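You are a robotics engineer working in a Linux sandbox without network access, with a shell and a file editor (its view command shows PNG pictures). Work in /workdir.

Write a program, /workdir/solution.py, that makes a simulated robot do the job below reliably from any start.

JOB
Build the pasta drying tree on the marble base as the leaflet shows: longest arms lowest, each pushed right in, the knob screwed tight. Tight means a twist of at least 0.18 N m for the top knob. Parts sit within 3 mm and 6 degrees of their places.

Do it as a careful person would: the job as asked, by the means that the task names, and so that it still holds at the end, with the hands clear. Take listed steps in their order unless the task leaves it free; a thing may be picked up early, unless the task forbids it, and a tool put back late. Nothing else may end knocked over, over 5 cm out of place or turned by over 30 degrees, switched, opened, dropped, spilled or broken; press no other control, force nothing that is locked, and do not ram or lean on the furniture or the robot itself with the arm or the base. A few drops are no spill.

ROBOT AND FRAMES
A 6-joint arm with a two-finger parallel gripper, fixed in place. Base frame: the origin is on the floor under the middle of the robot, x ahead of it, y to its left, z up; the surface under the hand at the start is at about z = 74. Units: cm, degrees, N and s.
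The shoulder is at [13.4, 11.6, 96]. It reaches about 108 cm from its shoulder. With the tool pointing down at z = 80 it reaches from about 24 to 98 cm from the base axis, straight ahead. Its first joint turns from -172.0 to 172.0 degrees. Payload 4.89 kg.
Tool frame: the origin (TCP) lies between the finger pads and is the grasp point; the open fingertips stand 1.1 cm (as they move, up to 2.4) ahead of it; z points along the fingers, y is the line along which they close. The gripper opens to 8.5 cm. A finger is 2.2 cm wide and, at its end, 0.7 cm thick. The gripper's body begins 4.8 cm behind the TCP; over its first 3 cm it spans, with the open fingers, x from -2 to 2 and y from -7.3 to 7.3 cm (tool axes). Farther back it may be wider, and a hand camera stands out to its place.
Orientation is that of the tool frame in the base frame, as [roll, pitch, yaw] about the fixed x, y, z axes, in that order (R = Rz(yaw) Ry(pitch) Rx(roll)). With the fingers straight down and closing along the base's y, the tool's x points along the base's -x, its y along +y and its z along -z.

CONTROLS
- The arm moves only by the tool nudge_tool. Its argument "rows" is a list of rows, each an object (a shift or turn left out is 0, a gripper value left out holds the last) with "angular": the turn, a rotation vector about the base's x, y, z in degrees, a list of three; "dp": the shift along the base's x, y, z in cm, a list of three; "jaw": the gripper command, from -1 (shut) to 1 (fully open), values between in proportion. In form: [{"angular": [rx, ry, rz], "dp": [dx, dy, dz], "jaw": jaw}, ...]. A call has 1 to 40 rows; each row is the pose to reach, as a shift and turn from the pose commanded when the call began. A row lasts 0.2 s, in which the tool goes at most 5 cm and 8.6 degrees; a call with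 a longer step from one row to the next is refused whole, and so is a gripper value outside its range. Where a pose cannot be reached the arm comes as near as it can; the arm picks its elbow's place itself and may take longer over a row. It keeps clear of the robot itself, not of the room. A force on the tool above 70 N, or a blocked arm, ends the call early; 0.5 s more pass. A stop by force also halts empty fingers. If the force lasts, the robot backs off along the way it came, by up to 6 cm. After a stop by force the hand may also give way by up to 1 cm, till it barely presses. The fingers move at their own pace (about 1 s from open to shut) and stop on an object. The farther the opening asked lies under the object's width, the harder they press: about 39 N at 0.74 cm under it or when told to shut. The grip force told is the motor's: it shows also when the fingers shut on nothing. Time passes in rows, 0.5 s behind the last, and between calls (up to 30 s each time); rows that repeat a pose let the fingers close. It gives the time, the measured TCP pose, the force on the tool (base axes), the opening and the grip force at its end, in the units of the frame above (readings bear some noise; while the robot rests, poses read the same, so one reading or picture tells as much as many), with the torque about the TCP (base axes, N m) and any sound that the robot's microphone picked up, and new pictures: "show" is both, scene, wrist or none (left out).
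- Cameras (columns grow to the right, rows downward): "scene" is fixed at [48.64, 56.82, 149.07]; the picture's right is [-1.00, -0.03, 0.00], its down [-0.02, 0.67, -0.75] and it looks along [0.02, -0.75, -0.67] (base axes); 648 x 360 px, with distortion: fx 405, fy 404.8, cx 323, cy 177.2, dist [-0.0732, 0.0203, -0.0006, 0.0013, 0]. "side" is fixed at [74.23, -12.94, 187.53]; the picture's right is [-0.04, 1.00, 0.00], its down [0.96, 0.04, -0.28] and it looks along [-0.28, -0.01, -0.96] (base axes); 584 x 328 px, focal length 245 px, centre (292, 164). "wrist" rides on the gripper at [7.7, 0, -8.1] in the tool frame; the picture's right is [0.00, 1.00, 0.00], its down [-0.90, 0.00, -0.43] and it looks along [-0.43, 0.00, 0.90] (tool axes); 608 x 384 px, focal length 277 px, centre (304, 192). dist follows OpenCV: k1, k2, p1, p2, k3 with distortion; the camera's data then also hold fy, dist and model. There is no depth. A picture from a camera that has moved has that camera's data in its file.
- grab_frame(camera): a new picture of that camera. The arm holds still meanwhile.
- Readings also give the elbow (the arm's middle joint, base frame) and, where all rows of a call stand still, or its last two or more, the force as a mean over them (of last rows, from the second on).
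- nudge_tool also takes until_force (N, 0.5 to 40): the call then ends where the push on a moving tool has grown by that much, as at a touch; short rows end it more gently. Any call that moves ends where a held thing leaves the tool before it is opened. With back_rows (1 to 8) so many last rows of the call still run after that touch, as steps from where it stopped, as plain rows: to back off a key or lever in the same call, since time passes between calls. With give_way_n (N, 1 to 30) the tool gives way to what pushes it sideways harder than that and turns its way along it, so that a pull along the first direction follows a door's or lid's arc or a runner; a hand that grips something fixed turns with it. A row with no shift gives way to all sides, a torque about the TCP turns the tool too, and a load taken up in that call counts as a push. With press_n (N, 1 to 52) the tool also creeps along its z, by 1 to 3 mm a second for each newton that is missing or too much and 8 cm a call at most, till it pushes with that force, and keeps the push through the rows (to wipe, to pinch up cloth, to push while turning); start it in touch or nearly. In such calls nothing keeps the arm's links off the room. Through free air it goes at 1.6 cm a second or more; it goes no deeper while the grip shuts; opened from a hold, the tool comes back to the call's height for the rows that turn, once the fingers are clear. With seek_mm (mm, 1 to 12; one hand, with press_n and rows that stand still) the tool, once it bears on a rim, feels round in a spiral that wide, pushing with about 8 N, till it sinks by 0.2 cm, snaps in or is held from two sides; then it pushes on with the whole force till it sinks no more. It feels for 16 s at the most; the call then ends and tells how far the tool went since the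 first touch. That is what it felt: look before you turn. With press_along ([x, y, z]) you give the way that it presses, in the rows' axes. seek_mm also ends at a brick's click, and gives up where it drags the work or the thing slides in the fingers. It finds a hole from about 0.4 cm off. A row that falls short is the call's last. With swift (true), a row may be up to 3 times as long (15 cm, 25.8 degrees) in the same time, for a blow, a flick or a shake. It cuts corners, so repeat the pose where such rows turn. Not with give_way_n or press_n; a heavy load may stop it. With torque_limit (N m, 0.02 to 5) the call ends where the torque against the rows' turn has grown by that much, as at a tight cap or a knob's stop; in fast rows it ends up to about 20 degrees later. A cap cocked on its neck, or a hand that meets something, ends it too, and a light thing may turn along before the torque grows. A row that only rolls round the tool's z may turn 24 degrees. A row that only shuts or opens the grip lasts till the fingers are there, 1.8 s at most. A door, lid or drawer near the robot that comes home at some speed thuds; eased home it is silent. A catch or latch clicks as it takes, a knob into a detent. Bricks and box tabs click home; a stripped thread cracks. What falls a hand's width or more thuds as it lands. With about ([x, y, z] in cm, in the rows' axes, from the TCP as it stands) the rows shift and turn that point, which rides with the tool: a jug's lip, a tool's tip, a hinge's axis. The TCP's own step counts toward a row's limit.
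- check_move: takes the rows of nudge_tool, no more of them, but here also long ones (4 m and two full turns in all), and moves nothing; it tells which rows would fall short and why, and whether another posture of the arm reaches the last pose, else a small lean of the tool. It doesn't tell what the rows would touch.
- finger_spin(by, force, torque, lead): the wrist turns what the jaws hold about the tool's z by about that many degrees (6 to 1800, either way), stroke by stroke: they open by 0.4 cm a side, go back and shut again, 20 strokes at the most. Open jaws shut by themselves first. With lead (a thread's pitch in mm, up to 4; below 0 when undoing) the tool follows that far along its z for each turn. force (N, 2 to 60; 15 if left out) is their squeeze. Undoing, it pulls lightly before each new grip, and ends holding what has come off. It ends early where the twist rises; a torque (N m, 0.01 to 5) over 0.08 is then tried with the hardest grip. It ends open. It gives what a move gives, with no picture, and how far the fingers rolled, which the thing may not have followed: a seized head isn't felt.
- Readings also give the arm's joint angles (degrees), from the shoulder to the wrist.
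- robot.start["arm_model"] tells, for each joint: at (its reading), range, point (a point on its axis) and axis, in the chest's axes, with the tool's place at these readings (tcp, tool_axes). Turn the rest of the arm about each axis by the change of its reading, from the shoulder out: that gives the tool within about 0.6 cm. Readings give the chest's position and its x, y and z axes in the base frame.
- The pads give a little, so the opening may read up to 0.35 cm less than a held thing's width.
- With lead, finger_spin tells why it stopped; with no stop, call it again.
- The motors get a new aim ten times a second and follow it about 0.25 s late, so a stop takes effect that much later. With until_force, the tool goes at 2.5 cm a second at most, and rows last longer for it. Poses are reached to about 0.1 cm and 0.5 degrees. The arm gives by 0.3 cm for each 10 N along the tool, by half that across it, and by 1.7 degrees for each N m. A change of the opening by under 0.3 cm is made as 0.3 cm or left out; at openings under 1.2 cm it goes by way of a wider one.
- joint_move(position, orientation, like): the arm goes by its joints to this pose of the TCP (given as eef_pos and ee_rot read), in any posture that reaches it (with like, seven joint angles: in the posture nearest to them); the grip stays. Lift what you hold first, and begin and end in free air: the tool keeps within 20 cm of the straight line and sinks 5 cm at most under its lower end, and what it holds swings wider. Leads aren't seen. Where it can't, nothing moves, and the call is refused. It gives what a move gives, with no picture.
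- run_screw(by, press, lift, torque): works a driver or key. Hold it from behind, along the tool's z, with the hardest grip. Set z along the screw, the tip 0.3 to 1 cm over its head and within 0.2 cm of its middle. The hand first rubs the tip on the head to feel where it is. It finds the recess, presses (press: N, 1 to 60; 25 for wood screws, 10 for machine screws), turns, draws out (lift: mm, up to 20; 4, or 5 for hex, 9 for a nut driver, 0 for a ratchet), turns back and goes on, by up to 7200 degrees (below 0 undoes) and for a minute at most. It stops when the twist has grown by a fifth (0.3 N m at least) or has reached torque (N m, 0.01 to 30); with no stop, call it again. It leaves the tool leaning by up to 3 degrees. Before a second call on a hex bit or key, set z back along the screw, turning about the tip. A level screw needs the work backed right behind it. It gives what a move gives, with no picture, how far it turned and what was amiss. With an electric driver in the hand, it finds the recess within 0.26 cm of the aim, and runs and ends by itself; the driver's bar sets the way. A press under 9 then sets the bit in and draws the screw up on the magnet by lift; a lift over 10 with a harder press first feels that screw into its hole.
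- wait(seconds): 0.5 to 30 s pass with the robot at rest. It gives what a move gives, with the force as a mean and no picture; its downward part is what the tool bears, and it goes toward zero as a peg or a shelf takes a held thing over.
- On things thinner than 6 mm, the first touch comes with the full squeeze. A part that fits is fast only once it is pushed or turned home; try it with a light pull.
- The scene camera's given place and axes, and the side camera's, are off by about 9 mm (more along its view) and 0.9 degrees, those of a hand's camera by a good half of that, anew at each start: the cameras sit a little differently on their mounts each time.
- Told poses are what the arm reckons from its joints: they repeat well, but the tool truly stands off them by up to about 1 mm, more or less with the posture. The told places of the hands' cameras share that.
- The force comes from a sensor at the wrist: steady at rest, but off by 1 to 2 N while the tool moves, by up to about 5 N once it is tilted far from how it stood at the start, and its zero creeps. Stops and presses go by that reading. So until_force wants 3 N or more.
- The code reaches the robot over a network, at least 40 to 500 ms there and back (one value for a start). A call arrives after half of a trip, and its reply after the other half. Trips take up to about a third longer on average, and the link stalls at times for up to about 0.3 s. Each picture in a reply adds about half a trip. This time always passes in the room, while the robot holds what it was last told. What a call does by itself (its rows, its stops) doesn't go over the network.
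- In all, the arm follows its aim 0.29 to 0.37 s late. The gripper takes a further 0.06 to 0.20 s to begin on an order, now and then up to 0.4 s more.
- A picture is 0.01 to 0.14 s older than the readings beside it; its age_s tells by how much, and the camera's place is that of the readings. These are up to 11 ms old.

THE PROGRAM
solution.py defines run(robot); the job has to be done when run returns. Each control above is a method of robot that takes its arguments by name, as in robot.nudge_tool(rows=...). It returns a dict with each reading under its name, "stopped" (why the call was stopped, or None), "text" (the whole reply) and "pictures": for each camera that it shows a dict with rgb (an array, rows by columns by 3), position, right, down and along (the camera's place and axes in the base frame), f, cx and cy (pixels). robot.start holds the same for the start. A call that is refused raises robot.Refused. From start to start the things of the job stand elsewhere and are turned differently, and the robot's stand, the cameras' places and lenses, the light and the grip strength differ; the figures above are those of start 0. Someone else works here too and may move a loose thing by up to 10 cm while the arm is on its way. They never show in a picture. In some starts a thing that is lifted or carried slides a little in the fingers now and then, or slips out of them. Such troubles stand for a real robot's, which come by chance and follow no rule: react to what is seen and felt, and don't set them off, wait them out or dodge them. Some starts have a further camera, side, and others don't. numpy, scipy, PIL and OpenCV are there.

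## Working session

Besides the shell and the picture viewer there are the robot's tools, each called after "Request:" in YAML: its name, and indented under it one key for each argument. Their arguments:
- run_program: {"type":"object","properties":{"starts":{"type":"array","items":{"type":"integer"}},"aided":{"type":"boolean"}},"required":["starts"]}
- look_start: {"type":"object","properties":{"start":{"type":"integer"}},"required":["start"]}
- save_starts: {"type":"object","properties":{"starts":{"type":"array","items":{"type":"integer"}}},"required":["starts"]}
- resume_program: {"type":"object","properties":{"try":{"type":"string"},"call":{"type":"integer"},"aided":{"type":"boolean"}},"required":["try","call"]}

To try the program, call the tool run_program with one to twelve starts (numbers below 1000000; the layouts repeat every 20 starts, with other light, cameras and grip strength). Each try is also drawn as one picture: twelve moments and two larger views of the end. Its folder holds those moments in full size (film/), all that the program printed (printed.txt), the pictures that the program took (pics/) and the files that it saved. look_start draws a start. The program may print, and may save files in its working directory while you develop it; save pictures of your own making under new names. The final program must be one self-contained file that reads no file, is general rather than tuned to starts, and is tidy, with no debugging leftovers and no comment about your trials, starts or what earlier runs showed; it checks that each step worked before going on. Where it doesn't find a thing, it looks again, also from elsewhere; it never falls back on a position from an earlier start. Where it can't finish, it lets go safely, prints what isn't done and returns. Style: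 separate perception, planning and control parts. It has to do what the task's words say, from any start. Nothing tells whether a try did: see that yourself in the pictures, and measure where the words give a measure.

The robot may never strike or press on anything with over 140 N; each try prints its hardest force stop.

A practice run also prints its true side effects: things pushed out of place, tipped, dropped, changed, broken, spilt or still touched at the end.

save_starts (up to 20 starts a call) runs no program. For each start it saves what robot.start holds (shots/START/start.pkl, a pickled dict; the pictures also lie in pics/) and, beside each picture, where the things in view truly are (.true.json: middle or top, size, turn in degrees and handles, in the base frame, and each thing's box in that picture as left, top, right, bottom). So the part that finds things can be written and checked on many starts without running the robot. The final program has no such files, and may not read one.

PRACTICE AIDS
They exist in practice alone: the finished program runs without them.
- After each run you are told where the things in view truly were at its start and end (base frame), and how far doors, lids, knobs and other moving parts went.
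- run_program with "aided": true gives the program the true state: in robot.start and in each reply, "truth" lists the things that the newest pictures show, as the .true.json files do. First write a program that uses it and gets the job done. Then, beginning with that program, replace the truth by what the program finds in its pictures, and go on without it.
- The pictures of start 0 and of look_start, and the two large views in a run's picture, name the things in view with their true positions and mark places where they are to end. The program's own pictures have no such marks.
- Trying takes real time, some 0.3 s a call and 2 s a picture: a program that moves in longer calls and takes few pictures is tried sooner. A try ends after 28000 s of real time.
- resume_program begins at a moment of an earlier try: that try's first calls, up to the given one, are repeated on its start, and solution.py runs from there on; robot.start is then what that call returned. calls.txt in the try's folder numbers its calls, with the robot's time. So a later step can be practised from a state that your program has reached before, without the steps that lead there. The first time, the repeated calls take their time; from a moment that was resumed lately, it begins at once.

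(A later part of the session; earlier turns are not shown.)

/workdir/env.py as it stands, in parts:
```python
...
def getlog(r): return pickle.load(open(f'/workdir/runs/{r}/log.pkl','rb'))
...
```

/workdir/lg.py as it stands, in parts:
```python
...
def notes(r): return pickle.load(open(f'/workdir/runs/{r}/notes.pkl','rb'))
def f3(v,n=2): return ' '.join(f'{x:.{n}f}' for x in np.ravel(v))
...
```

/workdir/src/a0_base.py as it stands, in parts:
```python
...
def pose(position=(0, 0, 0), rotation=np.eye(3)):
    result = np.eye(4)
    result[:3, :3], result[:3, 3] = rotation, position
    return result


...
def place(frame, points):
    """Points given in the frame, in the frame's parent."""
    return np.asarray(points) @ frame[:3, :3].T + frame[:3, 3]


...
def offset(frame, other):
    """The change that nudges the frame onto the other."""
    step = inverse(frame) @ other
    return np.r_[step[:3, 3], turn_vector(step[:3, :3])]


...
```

Request:
run_program:
  starts: [210,211,212,213,214,215,216,217,218,219,222,225]
  aided: true

```text
start 210: the program ran to its end; ended at 958 s after 408 calls; force stops 0; side effects: wh pt medium0 is still touched; picture: runs/024_start210/film.png
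truly, at the start (base frame, cm): marble base middle [52.4, -46.9, 88.0], turned -29.0 degrees; long sleeve middle [34.1, -50.3, 79.0], turned -130.0 degrees; pale hub middle [79.3, -59.3, 75.2], turned -155.0 degrees; long arm middle [88.5, -8.9, 76.1], turned -37.0 degrees; long arm middle [31.7, -62.9, 76.1], turned -32.0 degrees; long arm middle [80.7, -19.1, 76.1], turned -37.0 degrees; long arm middle [28.2, -68.3, 76.1], turned -32.0 degrees; short sleeve middle [48.4, -65.9, 75.8], turned -158.0 degrees; dark hub middle [67.9, -29.4, 75.2], turned -180.0 degrees; medium arm middle [84.6, -14.0, 76.1], turned -37.0 degrees; medium arm middle [24.8, -73.7, 76.1], turned -32.0 degrees; medium arm middle [33.4, -60.2, 76.1], turned -32.0 degrees; medium arm middle [82.7, -16.5, 76.1], turned -37.0 degrees; short sleeve middle [38.1, -79.9, 75.8], turned -61.0 degrees; pale hub middle [88.6, -31.1, 75.2], turned 75.0 degrees; short arm middle [78.8, -21.6, 76.1], turned -37.0 degrees
truly, at the end (base frame, cm): marble base middle [52.4, -46.9, 88.0], turned -29.0 degrees; long sleeve middle [52.4, -46.9, 81.4], turned -138.0 degrees; pale hub middle [52.4, -46.8, 87.6], turned -74.0 degrees; long arm middle [50.1, -38.3, 87.3], turned -75.0 degrees; long arm middle [60.9, -44.4, 87.3], turned 16.0 degrees; long arm middle [54.8, -55.3, 87.3], turned -74.0 degrees; long arm middle [43.9, -49.1, 87.3], turned -165.0 degrees; short sleeve middle [48.4, -65.9, 75.8], turned -158.0 degrees; dark hub middle [52.4, -46.9, 93.6], turned 152.0 degrees; medium arm middle [58.0, -26.4, 110.4], turned 0.0 degrees; medium arm middle [55.8, -40.4, 93.4], turned 62.0 degrees; medium arm middle [48.8, -53.3, 93.4], turned -120.0 degrees; medium arm middle [46.0, -43.3, 93.4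], turned 150.0 degrees; short sleeve middle [52.4, -46.9, 90.6], turned -6.0 degrees; pale hub middle [88.5, -31.5, 75.2], turned 73.0 degrees; short arm middle [78.7, -21.7, 76.1], turned -37.0 degrees
Setback: the pale hub does not sit where it belongs.
Setback: the medium arm does not go into its socket.
Setback: no place was found for the medium arm.
Setback: no place was found for the medium arm.
Setback: no place was found for the medium arm.
Setback: no place was found for the medium arm.
Setback: no place was found for the medium arm.
Setback: no place was found for the medium arm.
Setback: no place was found for the medium arm.
Not done: a medium arm is not built in; a short sleeve is not built in; a pale hub is not built in; a short arm is not built in; a short arm is not built in; a short arm is not built in; a short arm is not built in; a knob is not built in; the knob is not tight.

start 211: the program ran to its end; ended at 1239 s after 476 calls; force stops 0; side effects: none; picture: runs/024_start211/film.png
truly, at the start (base frame, cm): marble base middle [65.7, -29.7, 88.0], turned 46.0 degrees; long sleeve middle [56.0, -38.4, 79.0], turned 73.0 degrees; pale hub middle [90.6, -24.1, 75.2], turned 146.0 degrees; long arm middle [80.8, -3.9, 76.1], turned -19.0 degrees; long arm middle [40.3, -51.4, 76.1], turned -50.0 degrees; long arm middle [76.7, -16.0, 76.1], turned -19.0 degrees; long arm middle [35.4, -55.6, 76.1], turned -50.0 degrees; short sleeve middle [45.6, -41.7, 75.8], turned 175.0 degrees; dark hub middle [82.9, -42.8, 75.2], turned 66.0 degrees; medium arm middle [78.8, -10.0, 76.1], turned -19.0 degrees; medium arm middle [30.5, -59.7, 76.1], turned -50.0 degrees; medium arm middle [42.7, -49.4, 76.1], turned -50.0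 degrees; medium arm middle [77.8, -13.0, 76.1], turned -19.0 degrees; short sleeve middle [75.5, -39.4, 75.8], turned 120.0 degrees; pale hub middle [105.5, -0.9, 75.2], turned 7.0 degrees; short arm middle [75.7, -19.1, 76.1], turned -19.0 degrees
truly, at the end (base frame, cm): marble base middle [65.7, -29.8, 88.0], turned 46.0 degrees; long sleeve middle [65.7, -29.7, 81.4], turned 83.0 degrees; pale hub middle [65.7, -29.8, 99.6], turned 91.0 degrees; long arm middle [74.5, -29.7, 87.3], turned 0.0 degrees; long arm middle [65.6, -21.0, 87.3], turned 91.0 degrees; long arm middle [65.7, -38.6, 87.3], turned -90.0 degrees; long arm middle [56.9, -30.1, 87.3], turned 2.0 degrees; short sleeve middle [65.7, -29.7, 96.6], turned -146.0 degrees; dark hub middle [65.7, -29.8, 93.6], turned 135.0 degrees; medium arm middle [70.9, -35.0, 93.4], turned -46.0 degrees; medium arm middle [60.7, -24.5, 93.4], turned 133.0 degrees; medium arm middle [60.6, -34.9, 93.4], turned -135.0 degrees; medium arm middle [70.9, -24.6, 93.4], turned 45.0 degrees; short sleeve middle [65.7, -29.8, 90.6], turned -11.0 degrees; pale hub middle [65.7, -29.8, 87.6], turned 1.0 degrees; short arm middle [71.5, -29.6, 99.4], turned 3.0 degrees
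The tree is built and its knob is tight.

start 212: the program ran to its end; ended at 1227 s after 431 calls; force stops 0; side effects: none; picture: runs/024_start212/film.png
truly, at the start (base frame, cm): marble base middle [59.2, -33.1, 88.0], turned 45.0 degrees; long sleeve middle [31.8, -73.0, 79.0], turned 137.0 degrees; pale hub middle [83.7, -32.4, 75.2], turned -96.0 degrees; long arm middle [82.7, -0.4, 76.1], turned -36.0 degrees; long arm middle [38.6, -43.4, 76.1], turned -48.0 degrees; long arm middle [75.2, -10.7, 76.1], turned -36.0 degrees; long arm middle [33.9, -47.7, 76.1], turned -48.0 degrees; short sleeve middle [24.6, -56.9, 75.8], turned -176.0 degrees; dark hub middle [105.8, -2.2, 75.2], turned -97.0 degrees; medium arm middle [79.0, -5.6, 76.1], turned -36.0 degrees; medium arm middle [29.1, -52.0, 76.1], turned -48.0 degrees; medium arm middle [41.0, -41.3, 76.1], turned -48.0 degrees; medium arm middle [77.1, -8.1, 76.1], turned -36.0 degrees; short sleeve middle [52.3, -48.4, 75.8], turned -37.0 degrees; pale hub middle [107.0, -31.9, 75.2], turned 48.0 degrees; short arm middle [73.3, -13.3, 76.1], turned -36.0 degrees
truly, at the end (base frame, cm): marble base middle [59.1, -33.1, 88.0], turned 45.0 degrees; long sleeve middle [59.1, -33.1, 81.4], turned -172.0 degrees; pale hub middle [59.1, -33.1, 99.6], turned -180.0 degrees; long arm middle [59.1, -24.2, 87.3], turned -90.0 degrees; long arm middle [59.1, -41.9, 87.3], turned -90.0 degrees; long arm middle [68.0, -33.1, 87.3], turned 0.0 degrees; long arm middle [50.3, -33.0, 87.3], turned 180.0 degrees; short sleeve middle [59.2, -33.1, 96.6], turned -156.0 degrees; dark hub middle [59.2, -33.1, 93.6], turned 44.0 degrees; medium arm middle [54.1, -27.8, 93.4],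 turned 133.0 degrees; medium arm middle [64.4, -28.0, 93.4], turned 44.0 degrees; medium arm middle [53.9, -38.2, 93.4], turned -135.0 degrees; medium arm middle [64.3, -38.3, 93.4], turned -46.0 degrees; short sleeve middle [59.1, -33.1, 90.6], turned -58.0 degrees; pale hub middle [59.2, -33.0, 87.6], turned 0.0 degrees; short arm middle [53.3, -33.1, 99.4], turned 180.0 degrees
The tree is built and its knob is tight.

start 213: the program ran to its end; ended at 1089 s after 432 calls; force stops 0; side effects: none; picture: runs/024_start213/film.png
truly, at the start (base frame, cm): marble base middle [55.6, -48.0, 88.0], turned -141.0 degrees; long sleeve middle [15.4, -65.9, 79.0], turned -88.0 degrees; pale hub middle [90.9, -39.4, 75.2], turned -162.0 degrees; long arm middle [72.6, -17.9, 76.1], turned -11.0 degrees; long arm middle [30.4, -52.6, 76.1], turned -52.0 degrees; long arm middle [70.1, -30.5, 76.1], turned -11.0 degrees; long arm middle [25.3, -56.5, 76.1], turned -52.0 degrees; short sleeve middle [33.6, -73.8, 75.8], turned 158.0 degrees; dark hub middle [79.0, -38.0, 75.2], turned -45.0 degrees; medium arm middle [71.3, -24.2, 76.1], turned -11.0 degrees; medium arm middle [20.3, -60.5, 76.1], turned -52.0 degrees; medium arm middle [32.9, -50.7, 76.1], turned -52.0 degrees; medium arm middle [70.7, -27.3, 76.1], turned -11.0 degrees; short sleeve middle [26.6, -69.4, 75.8], turned 43.0 degrees; pale hub middle [75.5, -58.0, 75.2], turned -148.0 degrees; short arm middle [69.5, -33.6, 76.1], turned -11.0 degrees
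truly, at the end (base frame, cm): marble base middle [55.7, -47.9, 88.0], turned -141.0 degrees; long sleeve middle [55.7, -48.0, 81.4], turned 166.0 degrees; pale hub middle [55.7, -47.9, 87.6], turned 173.0 degrees; long arm middle [56.8, -39.2, 87.3], turned 83.0 degrees; long arm middle [46.9, -46.8, 87.3], turned 173.0 degrees; long arm middle [64.4, -48.9, 87.3], turned -6.0 degrees; long arm middle [54.9, -56.7, 87.3], turned -94.0 degrees; short sleeve middle [55.7, -47.9, 90.6], turned 150.0 degrees; dark hub middle [55.7, -48.0, 93.6], turned -51.0 degrees; medium arm middle [60.3, -53.6, 93.4], turned -50.0 degrees; medium arm middle [51.0, -42.4, 93.4], turned 130.0 degrees; medium arm middle [50.0, -52.5, 93.4], turned -141.0 degrees; medium arm middle [61.4, -43.4, 93.4], turned 38.0 degrees; short sleeve middle [55.6, -47.9, 96.6], turned 103.0 degrees; pale hub middle [55.6, -47.9, 99.6], turned -96.0 degrees; short arm middle [56.3, -42.1, 99.4], turned 84.0 degrees
Setback: the pale hub is not in the hand.
The tree is built and its knob is tight.

start 214: the program ran to its end; ended at 1782 s after 691 calls; force stops 0; side effects: none; picture: runs/024_start214/film.png
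truly, at the start (base frame, cm): marble base middle [60.6, -26.7, 88.0], turned -17.0 degrees; long sleeve middle [57.6, -50.2, 79.0], turned 46.0 degrees; pale hub middle [88.7, 4.1, 75.2], turned -114.0 degrees; long arm middle [86.1, -6.0, 76.1], turned -45.0 degrees; long arm middle [41.2, -36.8, 76.1], turned -45.0 degrees; long arm middle [77.1, -15.0, 76.1], turned -45.0 degrees; long arm middle [36.6, -41.3, 76.1], turned -45.0 degrees; short sleeve middle [35.6, -69.3, 75.8], turned 155.0 degrees; dark hub middle [86.3, -33.5, 75.2], turned 30.0 degrees; medium arm middle [81.6, -10.5, 76.1], turned -45.0 degrees; medium arm middle [32.1, -45.8, 76.1], turned -45.0 degrees; medium arm middle [43.4, -34.6, 76.1], turned -45.0 degrees; medium arm middle [79.3, -12.8, 76.1], turned -45.0 degrees; short sleeve middle [48.9, -54.9, 75.8], turned -178.0 degrees; pale hub middle [105.5, -20.6, 75.2], turned -105.0 degrees; short arm middle [74.8, -17.3, 76.1], turned -45.0 degrees
truly, at the end (base frame, cm): marble base middle [60.6, -26.7, 88.0], turned -17.0 degrees; long sleeve middle [60.6, -26.7, 81.4], turned 62.0 degrees; pale hub middle [60.6, -26.7, 99.6], turned -153.0 degrees; long arm middle [68.3, -22.4, 87.3], turned -151.0 degrees; long arm middle [52.8, -30.8, 87.3], turned -152.0 degrees; long arm middle [56.4, -18.9, 87.3], turned -62.0 degrees; long arm middle [64.8, -34.4, 87.3], turned -62.0 degrees; short sleeve middle [60.6, -26.7, 90.6], turned -96.0 degrees; dark hub middle [60.6, -26.7, 93.6], turned 70.0 degrees; medium arm middle [67.4, -29.4, 93.3], turned -22.0 degrees; medium arm middle [58.1, -33.6, 93.3], turned -110.0 degrees; medium arm middle [53.8, -23.9, 93.3], turned -23.0 degrees; medium arm middle [63.0, -19.8, 93.3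], turned -109.0 degrees; short sleeve middle [60.6, -26.7, 96.6], turned -141.0 degrees; pale hub middle [60.6, -26.7, 87.6], turned 28.0 degrees; short arm middle [58.0, -21.5, 99.4], turned 116.0 degrees
Setback: the knob does not get tight.
Setback: the knob is not in the hand.
Setback: no knob was found within reach.
Setback: no knob was found within reach.
Setback: no knob was found within reach.
Setback: no knob was found within reach.
Setback: no knob was found within reach.
Setback: no knob was found within reach.
Setback: no knob was found within reach.
Not done: a knob is not built in; the knob is not tight.

start 215: the program ran to its end; ended at 1259 s after 473 calls; force stops 0; side effects: none; picture: runs/024_start215/film.png
truly, at the start (base frame, cm): marble base middle [65.5, -31.3, 88.0], turned -113.0 degrees; long sleeve middle [12.9, -58.1, 79.0], turned 49.0 degrees; pale hub middle [56.6, -16.9, 75.2], turned 54.0 degrees; long arm middle [83.6, 2.6, 76.1], turned -54.0 degrees; long arm middle [28.7, -46.5, 76.1], turned -45.0 degrees; long arm middle [73.3, -4.9, 76.1], turned -54.0 degrees; long arm middle [24.2, -51.0, 76.1], turned -45.0 degrees; short sleeve middle [18.3, -68.2, 75.8], turned 111.0 degrees; dark hub middle [101.1, -6.9, 75.2], turned -66.0 degrees; medium arm middle [78.4, -1.1, 76.1], turned -54.0 degrees; medium arm middle [19.7, -55.6, 76.1], turned -45.0 degrees; medium arm middle [31.0, -44.2, 76.1], turned -45.0 degrees; medium arm middle [75.9, -3.0, 76.1], turned -54.0 degrees; short sleeve middle [45.4, -30.5, 75.8], turned 114.0 degrees; pale hub middle [89.0, -26.3, 75.2], turned 151.0 degrees; short arm middle [70.7, -6.7, 76.1], turned -54.0 degrees
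truly, at the end (base frame, cm): marble base middle [65.5, -31.3, 88.0], turned -113.0 degrees; long sleeve middle [65.5, -31.4, 81.4], turned -18.0 degrees; pale hub middle [65.5, -31.3, 99.6], turned 22.0 degrees; long arm middle [62.1, -23.1, 87.3], turned -68.0 degrees; long arm middle [57.3, -34.5, 87.3], turned -158.0 degrees; long arm middle [73.6, -27.8, 87.3], turned -156.0 degrees; long arm middle [68.7, -39.5, 87.4], turned -69.0 degrees; short sleeve middle [65.5, -31.3, 90.6], turned 6.0 degrees; dark hub middle [65.5, -31.3, 93.6], turned 66.0 degrees; medium arm middle [58.8, -28.2, 93.4], turned 155.0 degrees; medium arm middle [72.2, -34.1, 93.4], turned 158.0 degrees; medium arm middle [62.6, -38.0, 93.4], turned -113.0 degrees; medium arm middle [68.5, -24.6, 93.4], turned 66.0 degrees; short sleeve middle [65.5, -31.3, 96.6], turned -179.0 degrees; pale hub middle [65.5, -31.3, 87.6], turned 112.0 degrees; short arm middle [63.2, -25.9, 99.4], turned -67.0 degrees
Setback: no long sleeve was found within reach.
Setback: the short sleeve is not where it was.
The tree is built and its knob is tight.

start 216: the program ran to its end; ended at 1278 s after 458 calls; force stops 0; side effects: none; picture: runs/024_start216/film.png
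truly, at the start (base frame, cm): marble base middle [61.5, -44.5, 88.0], turned 47.0 degrees; long sleeve middle [32.0, -80.9, 79.0], turned 103.0 degrees; pale hub middle [74.6, -59.6, 75.2], turned 70.0 degrees; long arm middle [83.4, -7.1, 76.1], turned -31.0 degrees; long arm middle [37.3, -54.1, 76.1], turned -36.0 degrees; long arm middle [76.9, -18.1, 76.1], turned -31.0 degrees; long arm middle [33.5, -59.3, 76.1], turned -36.0 degrees; short sleeve middle [48.0, -38.8, 75.8], turned -21.0 degrees; dark hub middle [68.8, -27.6, 75.2], turned 143.0 degrees; medium arm middle [80.1, -12.6, 76.1], turned -31.0 degrees; medium arm middle [29.7, -64.5, 76.1], turned -36.0 degrees; medium arm middle [39.2, -51.6, 76.1], turned -36.0 degrees; medium arm middle [78.5, -15.4, 76.1], turned -31.0 degrees; short sleeve middle [50.3, -52.3, 75.8], turned 128.0 degrees; pale hub middle [86.8, -36.5, 75.2], turned 132.0 degrees; short arm middle [75.2, -20.9, 76.1], turned -31.0 degrees
truly, at the end (base frame, cm): marble base middle [61.5, -44.5, 88.0], turned 47.0 degrees; long sleeve middle [61.5, -44.4, 81.4], turned 145.0 degrees; pale hub middle [61.5, -44.4, 99.6], turned 92.0 degrees; long arm middle [61.1, -35.6, 87.3], turned -87.0 degrees; long arm middle [52.7, -44.7, 87.3], turned -178.0 degrees; long arm middle [70.3, -44.1, 87.3], turned 3.0 degrees; long arm middle [61.7, -53.3, 87.3], turned 91.0 degrees; short sleeve middle [61.5, -44.5, 96.6], turned -20.0 degrees; dark hub middle [61.5, -44.5, 93.6], turned 137.0 degrees; medium arm middle [56.2, -39.4, 93.4], turned 136.0 degrees; medium arm middle [66.5, -39.1, 93.4], turned 47.0 degrees; medium arm middle [56.5, -49.8, 93.4], turned -133.0 degrees; medium arm middle [66.8, -49.5, 93.4], turned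 -43.0 degrees; short sleeve middle [61.5, -44.5, 90.6], turned 99.0 degrees; pale hub middle [61.5, -44.5, 87.6], turned -88.0 degrees; short arm middle [67.3, -44.1, 99.4], turned 3.0 degrees
Setback: the pale hub is not where it was.
Setback: there is no room with the pale hub as it sits in the hand.
The tree is built and its knob is tight.

start 217: the program ran to its end; ended at 1016 s after 412 calls; force stops 0; side effects: none; picture: runs/024_start217/film.png
truly, at the start (base frame, cm): marble base middle [58.2, -26.1, 88.0], turned -133.0 degrees; long sleeve middle [22.7, -54.2, 79.0], turned -114.0 degrees; pale hub middle [109.7, 0.2, 75.2], turned 59.0 degrees; long arm middle [88.3, 4.9, 76.1], turned -27.0 degrees; long arm middle [33.7, -36.8, 76.1], turned -49.0 degrees; long arm middle [82.4, -6.5, 76.1], turned -27.0 degrees; long arm middle [28.9, -41.0, 76.1], turned -49.0 degrees; short sleeve middle [14.7, -49.2, 75.8], turned 144.0 degrees; dark hub middle [70.3, -13.3, 75.2], turned 123.0 degrees; medium arm middle [85.4, -0.8, 76.1], turned -27.0 degrees; medium arm middle [24.0, -45.2, 76.1], turned -49.0 degrees; medium arm middle [36.2, -34.8, 76.1], turned -49.0 degrees; medium arm middle [83.9, -3.6, 76.1], turned -27.0 degrees; short sleeve middle [41.7, -22.3, 75.8], turned 171.0 degrees; pale hub middle [86.8, -28.5, 75.2], turned 111.0 degrees; short arm middle [80.9, -9.3, 76.1], turned -27.0 degrees
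truly, at the end (base frame, cm): marble base middle [58.2, -26.1, 88.0], turned -133.0 degrees; long sleeve middle [58.2, -26.1, 81.4], turned -142.0 degrees; pale hub middle [58.2, -26.1, 87.6], turned 92.0 degrees; long arm middle [57.9, -17.3, 87.3], turned -88.0 degrees; long arm middle [58.6, -34.9, 87.3], turned -87.0 degrees; long arm middle [49.4, -26.5, 87.3], turned -178.0 degrees; long arm middle [67.0, -25.8, 87.3], turned 2.0 degrees; short sleeve middle [58.2, -26.2, 90.6], turned 76.0 degrees; dark hub middle [58.2, -26.1, 93.6], turned 137.0 degrees; medium arm middle [52.7, -21.3, 93.4], turned 139.0 degrees; medium arm middle [63.2, -20.8, 93.4], turned 47.0 degrees; medium arm middle [53.3, -31.5, 93.4], turned -133.0 degrees; medium arm middle [63.6, -31.1, 93.4], turned -43.0 degrees; short sleeve middle [58.2, -26.2, 96.6], turned -167.0 degrees; pale hub middle [58.2, -26.1, 99.6], turned -177.0 degrees; short arm middle [52.4, -26.4, 99.4], turned -178.0 degrees
The tree is built and its knob is tight.

start 218: the program ran to its end; ended at 1227 s after 490 calls; force stops 0; side effects: none; picture: runs/024_start218/film.png
truly, at the start (base frame, cm): marble base middle [55.0, -42.0, 88.0], turned -141.0 degrees; long sleeve middle [41.5, -48.7, 79.0], turned -54.0 degrees; pale hub middle [78.3, -41.4, 75.2], turned 150.0 degrees; long arm middle [76.7, -6.2, 76.1], turned -45.0 degrees; long arm middle [24.2, -53.2, 76.1], turned -36.0 degrees; long arm middle [67.7, -15.2, 76.1], turned -45.0 degrees; long arm middle [20.5, -58.4, 76.1], turned -36.0 degrees; short sleeve middle [15.7, -72.2, 75.8], turned -11.0 degrees; dark hub middle [46.7, -28.5, 75.2], turned 165.0 degrees; medium arm middle [72.2, -10.7, 76.1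], turned -45.0 degrees; medium arm middle [16.7, -63.6, 76.1], turned -36.0 degrees; medium arm middle [26.1, -50.6, 76.1], turned -36.0 degrees; medium arm middle [69.9, -12.9, 76.1], turned -45.0 degrees; short sleeve middle [45.6, -52.2, 75.8], turned -152.0 degrees; pale hub middle [86.1, -3.3, 75.2], turned -20.0 degrees; short arm middle [65.4, -17.5, 76.1], turned -45.0 degrees
truly, at the end (base frame, cm): marble base middle [55.0, -42.0, 88.0], turned -141.0 degrees; long sleeve middle [54.9, -42.1, 81.4], turned -14.0 degrees; pale hub middle [55.0, -42.1, 87.6], turned 174.0 degrees; long arm middle [53.9, -50.8, 87.3], turned -97.0 degrees; long arm middle [55.9, -33.3, 87.3], turned 84.0 degrees; long arm middle [46.2, -41.2, 87.3], turned 175.0 degrees; long arm middle [63.7, -43.0, 87.3], turned -6.0 degrees; short sleeve middle [55.0, -42.0, 90.6], turned -37.0 degrees; dark hub middle [55.0, -42.0, 93.6], turned 129.0 degrees; medium arm middle [59.5, -47.7, 93.4], turned -51.0 degrees; medium arm middle [50.2, -36.4, 93.4], turned 130.0 degrees; medium arm middle [49.3, -46.6, 93.4], turned -141.0 degrees; medium arm middle [60.8, -37.5, 93.4], turned 37.0 degrees; short sleeve middle [55.0, -42.1, 96.6], turned -171.0 degrees; pale hub middle [55.0, -42.0, 99.6], turned -7.0 degrees; short arm middle [60.8, -42.8, 99.4], turned -7.0 degrees
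Setback: the medium arm does not go into its socket.
The tree is built and its knob is tight.

start 219: the program ran to its end; ended at 1091 s after 413 calls; force stops 0; side effects: none; picture: runs/024_start219/film.png
truly, at the start (base frame, cm): marble base middle [60.3, -32.8, 88.0], turned -133.0 degrees; long sleeve middle [41.6, -67.8, 79.0], turned -141.0 degrees; pale hub middle [71.7, -47.4, 75.2], turned -17.0 degrees; long arm middle [81.2, -10.9, 76.1], turned -51.0 degrees; long arm middle [34.1, -49.7, 76.1], turned -41.0 degrees; long arm middle [71.2, -18.9, 76.1], turned -51.0 degrees; long arm middle [29.9, -54.5, 76.1], turned -41.0 degrees; short sleeve middle [27.6, -69.4, 75.8], turned -84.0 degrees; dark hub middle [92.0, -7.2, 75.2], turned -42.0 degrees; medium arm middle [76.2, -14.9, 76.1], turned -51.0 degrees; medium arm middle [25.7, -59.4, 76.1], turned -41.0 degrees; medium arm middle [36.2, -47.3, 76.1], turned -41.0 degrees; medium arm middle [73.7, -16.9, 76.1], turned -51.0 degrees; short sleeve middle [23.0, -76.3, 75.8], turned 14.0 degrees; pale hub middle [91.4, -25.3, 75.2], turned -88.0 degrees; short arm middle [68.7, -20.9, 76.1], turned -51.0 degrees
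truly, at the end (base frame, cm): marble base middle [60.3, -32.8, 88.0], turned -133.0 degrees; long sleeve middle [60.3, -32.9, 81.4], turned -97.0 degrees; pale hub middle [60.3, -32.8, 99.6], turned 1.0 degrees; long arm middle [69.1, -32.4, 87.3], turned -177.0 degrees; long arm middle [60.6, -41.6, 87.3], turned -88.0 degrees; long arm middle [60.0, -24.0, 87.3], turned -87.0 degrees; long arm middle [51.5, -33.0, 87.3], turned -179.0 degrees; short sleeve middle [60.3, -32.8, 96.6], turned -42.0 degrees; dark hub middle [60.3, -32.8, 93.6], turned 47.0 degrees; medium arm middle [65.7, -37.8, 93.4], turned 137.0 degrees; medium arm middle [55.0, -27.9, 93.4], turned 137.0 degrees; medium arm middle [55.3, -38.1, 93.4], turned -133.0 degrees; medium arm middle [65.3, -27.5, 93.4], turned -133.0 degrees; short sleeve middle [60.3, -32.8, 90.6], turned 107.0 degrees; pale hub middle [60.3, -32.8, 87.6], turned -88.0 degrees; short arm middle [66.1, -32.6, 99.4], turned 3.0 degrees
The tree is built and its knob is tight.

start 222: the program ran to its end; ended at 1180 s after 427 calls; force stops 0; side effects: none; picture: runs/024_start222/film.png
truly, at the start (base frame, cm): marble base middle [71.6, -30.3, 88.0], turned -135.0 degrees; long sleeve middle [46.4, -40.3, 79.0], turned -40.0 degrees; pale hub middle [108.6, -26.9, 75.2], turned 55.0 degrees; long arm middle [94.3, -7.5, 76.1], turned -56.0 degrees; long arm middle [36.7, -49.6, 76.1], turned -47.0 degrees; long arm middle [83.7, -14.7, 76.1], turned -56.0 degrees; long arm middle [32.0, -53.9, 76.1], turned -47.0 degrees; short sleeve middle [54.3, -37.6, 75.8], turned 22.0 degrees; dark hub middle [95.9, -33.4, 75.2], turned 108.0 degrees; medium arm middle [89.0, -11.1, 76.1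], turned -56.0 degrees; medium arm middle [27.3, -58.3, 76.1], turned -47.0 degrees; medium arm middle [39.1, -47.4, 76.1], turned -47.0 degrees; medium arm middle [86.4, -12.9, 76.1], turned -56.0 degrees; short sleeve middle [40.4, -36.6, 75.8], turned -27.0 degrees; pale hub middle [97.8, 7.4, 75.2], turned 127.0 degrees; short arm middle [81.1, -16.5, 76.1], turned -56.0 degrees
truly, at the end (base frame, cm): marble base middle [71.6, -30.3, 88.0], turned -135.0 degrees; long sleeve middle [71.6, -30.3, 81.4], turned -49.0 degrees; pale hub middle [71.6, -30.2, 99.6], turned 0.0 degrees; long arm middle [71.5, -21.4, 87.3], turned -89.0 degrees; long arm middle [71.5, -39.0, 87.3], turned 89.0 degrees; long arm middle [62.7, -30.3, 87.3], turned 0.0 degrees; long arm middle [80.4, -30.4, 87.3], turned -2.0 degrees; short sleeve middle [71.6, -30.3, 90.6], turned 49.0 degrees; dark hub middle [71.6, -30.3, 93.6], turned 43.0 degrees; medium arm middle [66.6, -24.9, 93.4], turned -47.0 degrees; medium arm middle [76.7, -35.5, 93.4], turned -45.0 degrees; medium arm middle [66.2, -35.1, 93.4], turned 42.0 degrees; medium arm middle [77.0, -25.3, 93.4], turned -138.0 degrees; short sleeve middle [71.6, -30.2, 96.6], turned -176.0 degrees; pale hub middle [71.6, -30.2, 87.6], turned 90.0 degrees; short arm middle [77.4, -30.1, 99.4], turned -178.0 degrees
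The tree is built and its knob is tight.

start 225: the program ran to its end; ended at 1315 s after 460 calls; force stops 0; side effects: none; picture: runs/024_start225/film.png
truly, at the start (base frame, cm): marble base middle [61.9, -34.2, 88.0], turned -146.0 degrees; long sleeve middle [41.4, -70.0, 79.0], turned 74.0 degrees; pale hub middle [71.8, -19.4, 75.2], turned 22.0 degrees; long arm middle [102.5, -8.4, 76.1], turned -73.0 degrees; long arm middle [42.3, -46.8, 76.1], turned -43.0 degrees; long arm middle [90.2, -12.0, 76.1], turned -73.0 degrees; long arm middle [38.0, -51.5, 76.1], turned -43.0 degrees; short sleeve middle [52.8, -59.9, 75.8], turned 114.0 degrees; dark hub middle [89.7, -29.3, 75.2], turned 165.0 degrees; medium arm middle [96.3, -10.2, 76.1], turned -73.0 degrees; medium arm middle [33.6, -56.3, 76.1], turned -43.0 degrees; medium arm middle [44.5, -44.5, 76.1], turned -43.0 degrees; medium arm middle [93.3, -11.1, 76.1], turned -73.0 degrees; short sleeve middle [70.6, -47.5, 75.8], turned -137.0 degrees; pale hub middle [109.5, 0.1, 75.2], turned 62.0 degrees; short arm middle [87.1, -12.9, 76.1], turned -73.0 degrees
truly, at the end (base frame, cm): marble base middle [61.9, -34.2, 88.0], turned -146.0 degrees; long sleeve middle [61.9, -34.3, 81.4], turned 104.0 degrees; pale hub middle [61.9, -34.2, 99.6], turned 169.0 degrees; long arm middle [60.0, -42.8, 87.3], turned 77.0 degrees; long arm middle [63.6, -25.6, 87.3], turned 79.0 degrees; long arm middle [70.6, -35.9, 87.3], turned 169.0 degrees; long arm middle [53.3, -32.4, 87.3], turned 168.0 degrees; short sleeve middle [61.9, -34.3, 90.6], turned 135.0 degrees; dark hub middle [61.9, -34.2, 93.6], turned 124.0 degrees; medium arm middle [66.0, -40.3, 93.4],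 turned 124.0 degrees; medium arm middle [55.9, -38.4, 93.4], turned -145.0 degrees; medium arm middle [67.9, -30.0, 93.4], turned 35.0 degrees; medium arm middle [57.8, -28.2, 93.4], turned -56.0 degrees; short sleeve middle [61.9, -34.2, 96.6], turned 142.0 degrees; pale hub middle [61.9, -34.2, 87.6], turned 79.0 degrees; short arm middle [62.9, -28.5, 99.4], turned -100.0 degrees
Setback: the short sleeve is not where it was.
The tree is built and its knob is tight.
```

```bash
cd /workdir; python lc.py 024_start210 | cut -c1-420; python lc.py 024_start214 | tail -22 | cut -c1-900
```

```text
== 024_start210
0 0s explore  19/19
32 66s step long sleeve H(0.07 -0.01 -0.02,0.0) UNFELT F(-0.00 0.03 -0.01,-0.0|1.0 0.8)
52 139s step pale hub STOP60[stopped in row 5: the held thing left the tool; the commande] !!60:the pale hub is not in the hand F(-0.01 0.02 0.01,-2.8|0.0 0.2) !!64:the pale hub does not sit where it belongs
64 173s explore  18/18
87 238s put_down  H(0.01 -0.02 -0.03,-0.1)
94 252s step pale hub H(0.04 0.04 -0.03,0.1) F(-0.01 -0.03 -0.06,0.8|0.9 1.0)
114 308s step long arm H(0.08 0.01 0.01,0.6) F(-0.02 -0.06 -0.04,-0.7|0.9 0.9) x x P0.03 S0.56 PUSH0.06
148 372s step long arm H(0.00 0.02 -0.01,0.0) F(-0.08 -0.05 0.03,0.7|0.9 1.0) P-0.04 S0.01
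166 411s step long arm H(-0.00 0.03 -0.04,-0.0) F(-0.04 -0.03 -0.02,0.4|0.8 1.0) x x P-0.08 S0.12
190 454s step long arm H(0.00 0.00 0.00,-0.0) F(-0.04 -0.01 0.03,0.7|0.9 1.0) P-0.13 S0.03
208 491s step short sleeve H(0.10 -0.03 -0.11,-0.0) F(-0.01 0.02 -0.00,-0.0|0.7 0.8)
227 533s step dark hub H(0.02 0.05 -0.03,-0.0) F(0.02 -0.03 -0.16,-0.4|0.7 1.0)
247 583s step medium arm H(-0.00 0.01 -0.03,0.0) F(-0.04 -0.05 -0.06,0.4|0.7 1.0) P-0.05 S0.01
265 621s step medium arm H(-0.00 0.01 -0.07,-0.0) F(0.02 -0.02 -0.07,1.7|0.6 1.0) P0.01 S0.04
283 657s step medium arm H(0.00 0.01 -0.02,0.0) F(-0.00 0.05 -0.07,1.5|0.8 1.0) P-0.05 S0.14
302 697s step medium arm H(0.00 0.00 0.00,0.0) F(-0.01 0.00 -0.03,1.6|0.5 0.9) x x x x x x H(0.00 0.00 0.00,0.0) F(-0.01 -0.03 -0.02,1.2|0.5 0.9) x x x x x x x x x x x !!374:the medium arm does not go into its socket
374 912s put_down  H(0.00 0.00 0.00,0.0) !!379:something is in the way of the medium arm
379 920s put_down  H(0.00 0.00 0.00,0.0) !!383:something is in the way of the medium arm
383 925s put_down  H(0.00 0.00 0.00,0.0) !!387:something is in the way of the medium arm
387 930s put_down  H(0.00 0.00 0.00,0.0) !!391:something is in the way of the medium arm
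391 934s put_down  H(0.00 0.00 0.00,0.0) !!395:something is in the way of the medium arm
395 939s put_down  H(0.00 0.00 0.00,0.0) !!399:something is in the way of the medium arm
399 944s put_down  H(0.00 0.00 0.00,0.0) !!403:something is in the way of the medium arm
403 949s put_down  H(0.00 0.00 0.00,0.0) !!407:something is in the way of the medium arm
end 409 calls 958s
312 756s step pale hub H(-0.00 0.03 -0.05,0.0) F(-0.00 -0.00 -0.08,-0.0|0.9 1.0)
332 808s step short arm H(-0.00 -0.01 -0.04,-0.0) F(0.00 0.04 -0.12,0.0|0.8 0.9) P-0.07 S0.00
350 851s step short arm H(-0.00 -0.02 -0.01,0.0) F(0.07 -0.03 -0.09,-0.1|0.7 1.0) P-0.03 S-0.01
368 890s step short arm H(0.00 0.00 0.01,0.0) F(0.02 0.03 -0.07,-0.1|0.9 1.0) P-0.03 S0.08
386 932s step short arm H(0.00 -0.00 0.02,0.0) F(-0.03 0.00 -0.09,-0.1|0.8 0.9) P-0.11 S-0.02
404 971s step knob H(0.02 -0.00 0.10,-0.1) SEEK spin[140 the grip shut on nothing] spin[0 the jaws are shut, and hold nothing] spin[0 the jaws are shut, and hold nothing] spin[0 the jaws are shut, and hold nothing] spin[0 the jaws are shut, and hold nothing] spin[0 the jaws are shut, and hold nothing] spin[0 the jaws are shut, and hold nothing] spin[0 the jaws are shut, and hold nothing] !!428:the knob does not get tight
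428 1053s explore  0/0 !!451:the knob is not in the hand
451 1109s explore  0/1 0/1
486 1196s step knob !!486:no knob was found within reach
486 1196s explore  0/1 0/1
520 1291s step knob !!520:no knob was found within reach
520 1291s explore  0/1 0/1
554 1386s step knob !!554:no knob was found within reach
554 1386s explore  0/1 0/1
588 1483s step knob !!588:no knob was found within reach
588 1483s explore  0/1 0/1
622 1577s step knob !!622:no knob was found within reach
622 1577s explore  0/1 0/1
656 1671s step knob !!656:no knob was found within reach
656 1671s explore  0/1 0/1
690 1763s step knob !!690:no knob was found within reach
end 692 calls 1782s
```

```bash
cd /workdir && python lg.py 024_start214 404 432 | cut -c1-220; python - <<'E'
from lg import *
L=getlog('024_start214')
for i in (417,418,419): print(i,L[i][1] if 'rows' not in L[i][1] else {k:v for k,v in L[i][1].items() if k!='rows'},L[i][2]['text'][:700].replace('\n',' | '))
E
```

```text
404 971s look @ 55.10 -16.44 106.70 F -3.0 0.2 -1.7 w2.28 
    fit_in_socket -0.16 -0.04 0.02 -0.27 3.01 0.01 | 0.91 0.45 nan
    <seen_lack -0.021689701789362914
    <push_home True
    >step knob
    plan_part tilt 0 roll 0 cost 1.1
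405 978s 26r[-16.8 -42.7 -22.2]  @ 38.25 -59.16 84.49 F -0.4 -0.2 0.1 w5.41 
406 979s look @ 38.25 -59.16 84.51 F -0.3 0.0 0.0 w5.41 
    fit_resting 0.14 -0.05 -0.02 -0.00 -0.00 0.02 | nan 0.92 nan
407 981s 2r[-0.1 -0.1 -3.5]  @ 38.15 -59.28 81.09 F -0.2 -0.2 -0.2 w5.41 
408 983s 8r[-0.0 0.0 -3.5] until_force=7 @ 38.17 -59.23 77.50 F -0.2 -0.5 -0.2 w5.41 
409 985s 1r[0.0 0.0 0.0]  @ 38.16 -59.23 77.50 F -0.2 -0.9 0.3 w3.25 
410 987s 5r[0.0 0.0 6.0]  @ 38.16 -59.21 83.56 F 0.1 -0.1 -0.1 w3.25 
411 990s 11r[23.1 25.4 22.3]  @ 61.19 -33.80 105.82 F 0.3 -0.6 -0.6 w3.25 
412 991s look @ 61.18 -33.83 105.81 F 0.1 -0.5 -0.4 w3.25 
413 994s 6r[6.3 5.0 0.0]  @ 67.41 -28.88 105.76 F 0.2 -1.0 -0.1 w3.25 
414 995s look @ 67.39 -28.90 105.77 F 0.1 -0.7 -0.2 w3.25 
    fit_held knob 0.02 -0.00 0.10 0.05 -0.15 0.00
    fit_rod 0.00 -0.05 0.00 0.00 0.00 0.00
415 997s 5r[-6.8 2.1 1.2]  @ 60.59 -26.64 106.97 F 0.0 -1.1 0.1 w3.25 
416 998s 1r[0.0 0.0 -1.0]  @ 60.58 -26.65 106.00 F -0.2 -0.5 -0.2 w3.25 
417 1001s 16r[0.0 -0.0 -1.5] until_force=4 @ 60.62 -26.67 105.54 F -0.7 -0.6 1.0 w3.25 stopped in row 9: the force on the tool changed by as much as was aske
418 1008s 2r[0.0 0.0 0.0] press_n=12 seek_mm=2 @ 60.43 -26.81 104.87 F 0.2 -0.3 0.9 w3.25 stopped in row 2: it sank and bears again, or is held from two sides; 
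419 1031s 1r[0.0 0.0 0.0] by=1800 force=20 torque=0.26 lead=1.0 @ 60.72 -26.51 104.70 F -0.7 -0.6 -0.2 w0.00 the grip shut on nothing
420 1034s 1r[0.0 0.0 0.0] by=1800 force=20 torque=0.26 lead=1.0 @ 60.72 -26.51 104.70 F -0.8 -0.5 0.0 w0.00 the jaws are shut, and hold nothing
421 1036s 1r[0.0 0.0 0.0] by=1800 force=20 torque=0.26 lead=1.0 @ 60.72 -26.51 104.70 F -0.8 -0.7 -0.2 w0.00 the jaws are shut, and hold nothing
422 1039s 1r[0.0 0.0 0.0] by=1800 force=20 torque=0.26 lead=1.0 @ 60.72 -26.51 104.70 F -0.8 -0.8 0.0 w0.00 the jaws are shut, and hold nothing
423 1041s 1r[0.0 0.0 0.0] by=1800 force=20 torque=0.26 lead=1.0 @ 60.72 -26.51 104.70 F -0.8 -0.9 -0.1 w0.00 the jaws are shut, and hold nothing
424 1044s 1r[0.0 0.0 0.0] by=1800 force=20 torque=0.26 lead=1.0 @ 60.72 -26.51 104.70 F -1.0 -0.8 -0.2 w0.00 the jaws are shut, and hold nothing
425 1046s 1r[0.0 0.0 0.0] by=1800 force=20 torque=0.26 lead=1.0 @ 60.72 -26.51 104.70 F -0.9 -0.6 0.0 w0.00 the jaws are shut, and hold nothing
426 1048s 1r[0.0 0.0 0.0] by=1800 force=20 torque=0.26 lead=1.0 @ 60.72 -26.51 104.70 F -0.6 -0.7 -0.1 w0.00 the jaws are shut, and hold nothing
427 1050s 1r[0.0 0.0 0.0]  @ 60.72 -26.51 104.70 F -0.8 -0.7 0.0 w5.41 
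428 1053s 6r[0.2 0.2 7.0]  @ 60.90 -26.28 111.69 F -0.1 -0.4 0.1 w5.41 
    !tighten the knob does not get tight
    >explore 
429 1058s 22r[40.2 23.5 0.1]  @ 101.06 -2.78 111.83 F -1.1 -0.6 -1.6 w8.52 
430 1059s look @ 101.06 -2.81 111.85 F -1.5 -0.3 -1.6 w8.52 
431 1062s 8r[-13.1 7.3 1.8]  @ 87.90 4.51 113.68 F -1.7 0.7 0.0 w8.52 
432 1063s look @ 87.90 4.49 113.65 F -1.5 0.7 -0.3 w8.52 
417 {'until_force': 4} time_s: 1000.6 | eef_pos: [60.62, -26.67, 105.54] | ee_rot: [-179.9, 0.3, 128.3] | force: [-0.7, -0.6, 1.0] | torque: [0.05, -0.1, 0.0] | grip_width: 3.25 | grasp_force: 22.2 | joint angles: [-38.7, 14.6, 0.0, 86.4, 101.3, 90.2, 13.0] | elbow: [14.81, -6.11, 137.1] | joints allow a turn about the tool's z of: [160.0, -180.0] | chest position: [0.0, -0.02, 95.99] | chest axes: [[1.0, 0.0, 0.0], [0.0, 1.0, 0.0], [0.0, 0.0, 1.0]] | stopped in row 9: the force on the tool changed by as much as was asked; the commanded pose now lies on the row's line, as far along as the tool got
418 {'press_n': 12, 'press_along': [0, 0, -1], 'seek_mm': 2} time_s: 1008.5 | eef_pos: [60.43, -26.81, 104.87] | ee_rot: [-177.4, 0.2, 128.4] | force: [0.2, -0.3, 0.9] | mean force: [-1.23, -0.86, 7.43] | torque: [-0.04, 0.03, 0.01] | grip_width: 3.25 | grasp_force: 23.2 | joint angles: [-37.9, 15.3, 0.0, 86.3, 101.1, 92.6, 13.7] | elbow: [15.3, -6.29, 137.01] | joints allow a turn about the tool's z of: [160.0, -180.0] | the tool went since the first touch: [-0.17, -0.14, -0.63] | chest position: [0.0, -0.02, 95.99] | chest axes: [[1.0, 0.0, 0.0], [0.0, 1.0, 0.0], [0.0, 0.0, 1.0]] | stopped in row 2: it sank and bears again, or is held from two sides; the commanded pose is now the measured one
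419 {'by': 1800, 'force': 20, 'torque': 0.26, 'lead': np.float64(1.0)} time_s: 1031.3 | eef_pos: [60.72, -26.51, 104.7] | ee_rot: [-177.9, -1.5, 168.2] | force: [-0.7, -0.6, -0.2] | mean force: [-0.83, -0.72, -0.12] | torque: [0.1, -0.1, 0.0] | grip_width: 0.0 | grasp_force: 18.9 | joint angles: [-37.5, 15.5, 0.0, 86.3, 101.3, 92.6, -25.8] | elbow: [15.43, -6.39, 137.0] | chest position: [0.0, -0.02, 95.99] | chest axes: [[1.0, 0.0, 0.0], [0.0, 1.0, 0.0], [0.0, 0.0, 1.0]] | heard: thud | fingers rolled: 140.0 | strokes: 2 | stopped: the grip shut on nothing
```

View /workdir/runs/024_start214/film.png

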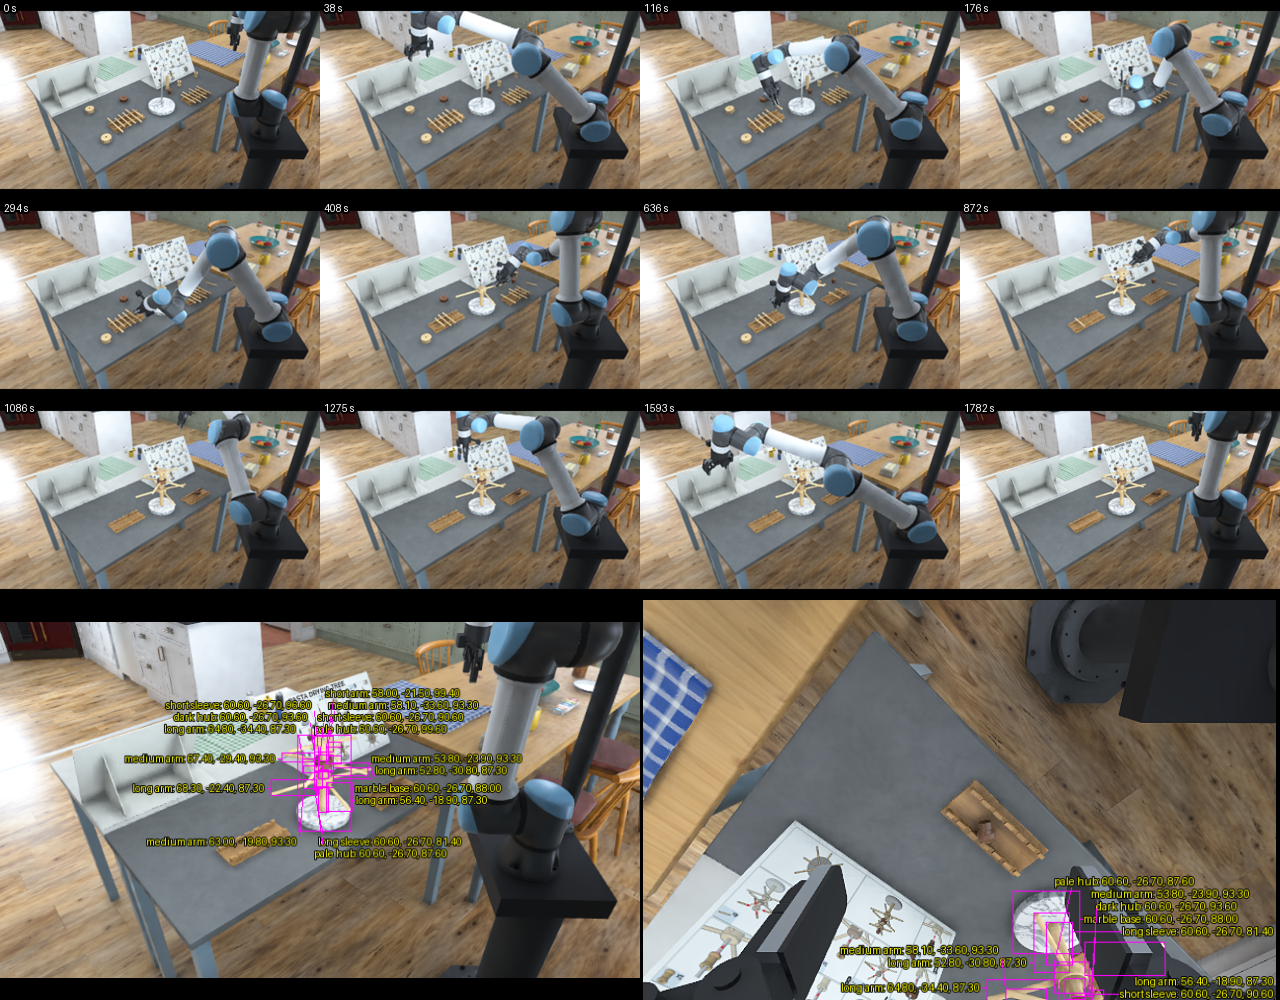

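```bash
cd /workdir && cat > t17.py <<'E'
from lg import *
import glob
for d in sorted(glob.glob('runs/02[34]_*')):
    r=d[5:];N=notes(r);a=[n[0] for n in N if n[1]=='>set_knob']
    if not a: continue
    L=getlog(r);o=''
    H=[n for n in N if n[1]=='fit_held' and n[0]>=a[0]][0];R=[n for n in N if n[1]=='fit_rod' and n[0]>=a[0]][0]
    o+=' H '+f3(offset(H[2][0][1],H[3])[:5])+' R '+f3(offset(R[2][0][0],R[3])[:2])
    for i in range(a[0],min(a[0]+14,len(L))):
        n,k,x=L[i];T=pose(x['eef_pos'],Rotation.from_euler('xyz',x['ee_rot'],degrees=True).as_matrix());B=place(T@H[3],[0,0,-2.02])-R[3][:3,3]-[0,0,1.38]
        tilt=np.degrees(np.arccos(-T[2,2]))
        if k.get('until_force'): o+=f" | feel {f3(B)} {'T' if x['stopped'] else '-'}"
        elif k.get('seek_mm'): o+=f" | SEEK {f3(B)} t{tilt:.1f}"
        elif n=='finger_spin': o+=f" | sp {x['fingers rolled']:.0f} t{tilt:.1f}"
    print(r[-3:],o)
E
python t17.py
```

```text
200  H 0.04 -0.01 0.11 0.02 -0.17 R -0.01 0.04 | feel -0.06 0.03 -0.59 T | sp 1020 t0.9 | sp 900 t0.9 | sp 252 t1.3
201  H 0.10 0.01 0.17 0.10 -0.15 R 0.00 -0.06 | feel -0.04 0.03 -0.05 T | SEEK -0.03 0.11 -0.64 t0.6 | sp 1010 t0.6 | sp 900 t0.7 | sp 254 t1.3
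202  H 0.01 -0.00 0.09 0.07 -0.09 R -0.00 -0.02 | feel 0.03 0.07 -0.61 T | sp 970 t0.4 | sp 900 t0.4 | sp 307 t0.1
203  H 0.04 0.03 -0.01 -0.05 -0.16 R -0.12 0.05 | feel 0.02 -0.02 -0.72 T | sp 1050 t0.0 | sp 900 t0.8 | sp 226 t0.8
204  H 0.04 -0.01 0.05 -0.04 -0.14 R -0.04 -0.06 | feel -0.03 -0.00 -0.64 T | sp 990 t1.0 | sp 900 t0.3 | sp 281 t1.2
206  H -0.07 -0.01 -0.02 0.10 -0.17 R -0.04 0.01 | feel 0.00 -0.00 -0.71 T | sp 1180 t0.5 | sp 900 t0.3 | sp 106 t0.2
207  H 0.04 -0.03 0.07 -0.01 -0.25 R -0.00 -0.03 | feel 0.01 0.01 -0.67 T | sp 1030 t0.8 | sp 900 t0.7 | sp 253 t0.7
208  H -0.05 -0.02 -0.05 0.13 -0.17 R -0.04 0.05 | feel 0.02 0.00 -0.74 T | sp 1100 t0.2 | sp 900 t0.4 | sp 181 t0.3
209  H 0.02 -0.02 0.04 -0.00 -0.11 R -0.06 0.08 | feel 0.04 0.04 -0.64 T | sp 990 t0.3 | sp 900 t0.8 | sp 279 t1.3
211  H 0.02 0.01 0.03 -0.03 -0.13 R -0.04 -0.00 | feel 0.05 -0.03 -0.69 T | sp 1130 t0.9 | sp 900 t0.7 | sp 127 t0.7
212  H -0.06 -0.00 0.05 -0.01 -0.20 R -0.01 -0.02 | feel -0.04 0.01 -0.63 T | sp 1020 t0.3 | sp 900 t0.9 | sp 251 t0.9
213  H -0.03 -0.00 0.11 0.00 -0.20 R -0.04 0.04 | feel 0.00 0.04 -0.59 T | sp 1020 t0.1 | sp 900 t0.1 | sp 255 t0.6
214  H 0.02 -0.00 0.10 0.05 -0.15 R 0.00 -0.05 | feel -0.02 0.00 0.05 T | SEEK -0.33 -0.23 -0.62 t2.6 | sp 140 t2.6 | sp 0 t2.6 | sp 0 t2.6 | sp 0 t2.6 | sp 0 t2.6
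215  H 0.12 -0.02 0.23 -0.02 -0.25 R 0.07 0.01 | feel -0.04 0.10 -0.42 T | SEEK -0.04 0.09 -0.43 t0.4 | sp 980 t0.2 | sp 900 t0.6 | sp 280 t0.7
216  H 0.01 -0.01 0.07 -0.03 -0.10 R -0.03 -0.01 | feel 0.01 0.01 -0.66 T | sp 1070 t0.5 | sp 900 t0.5 | sp 200 t1.2
217  H 0.03 -0.02 0.05 -0.03 -0.24 R -0.00 -0.05 | feel -0.02 0.04 -0.67 T | sp 980 t0.5 | sp 900 t0.4 | sp 280 t0.7
218  H -0.01 0.00 0.05 -0.03 -0.19 R 0.02 0.04 | feel 0.05 0.02 -0.63 T | sp 920 t0.6 | sp 900 t0.2 | sp 307 t0.7
219  H 0.00 0.00 0.00 0.00 0.00 R -0.02 0.02 | feel -0.02 -0.03 -0.27 T | SEEK 0.00 -0.10 -0.75 t0.3 | sp 1150 t0.8 | sp 900 t0.7 | sp 126 t0.3
222  H 0.05 -0.03 0.10 -0.03 -0.20 R -0.08 0.06 | feel 0.09 0.03 -0.60 T | sp 980 t0.2 | sp 900 t0.3 | sp 281 t0.3
225  H 0.04 -0.03 0.09 -0.09 -0.10 R 0.06 0.01 | feel -0.01 0.02 -0.58 T | sp 1090 t0.7 | sp 900 t0.9 | sp 191 t0.6
```

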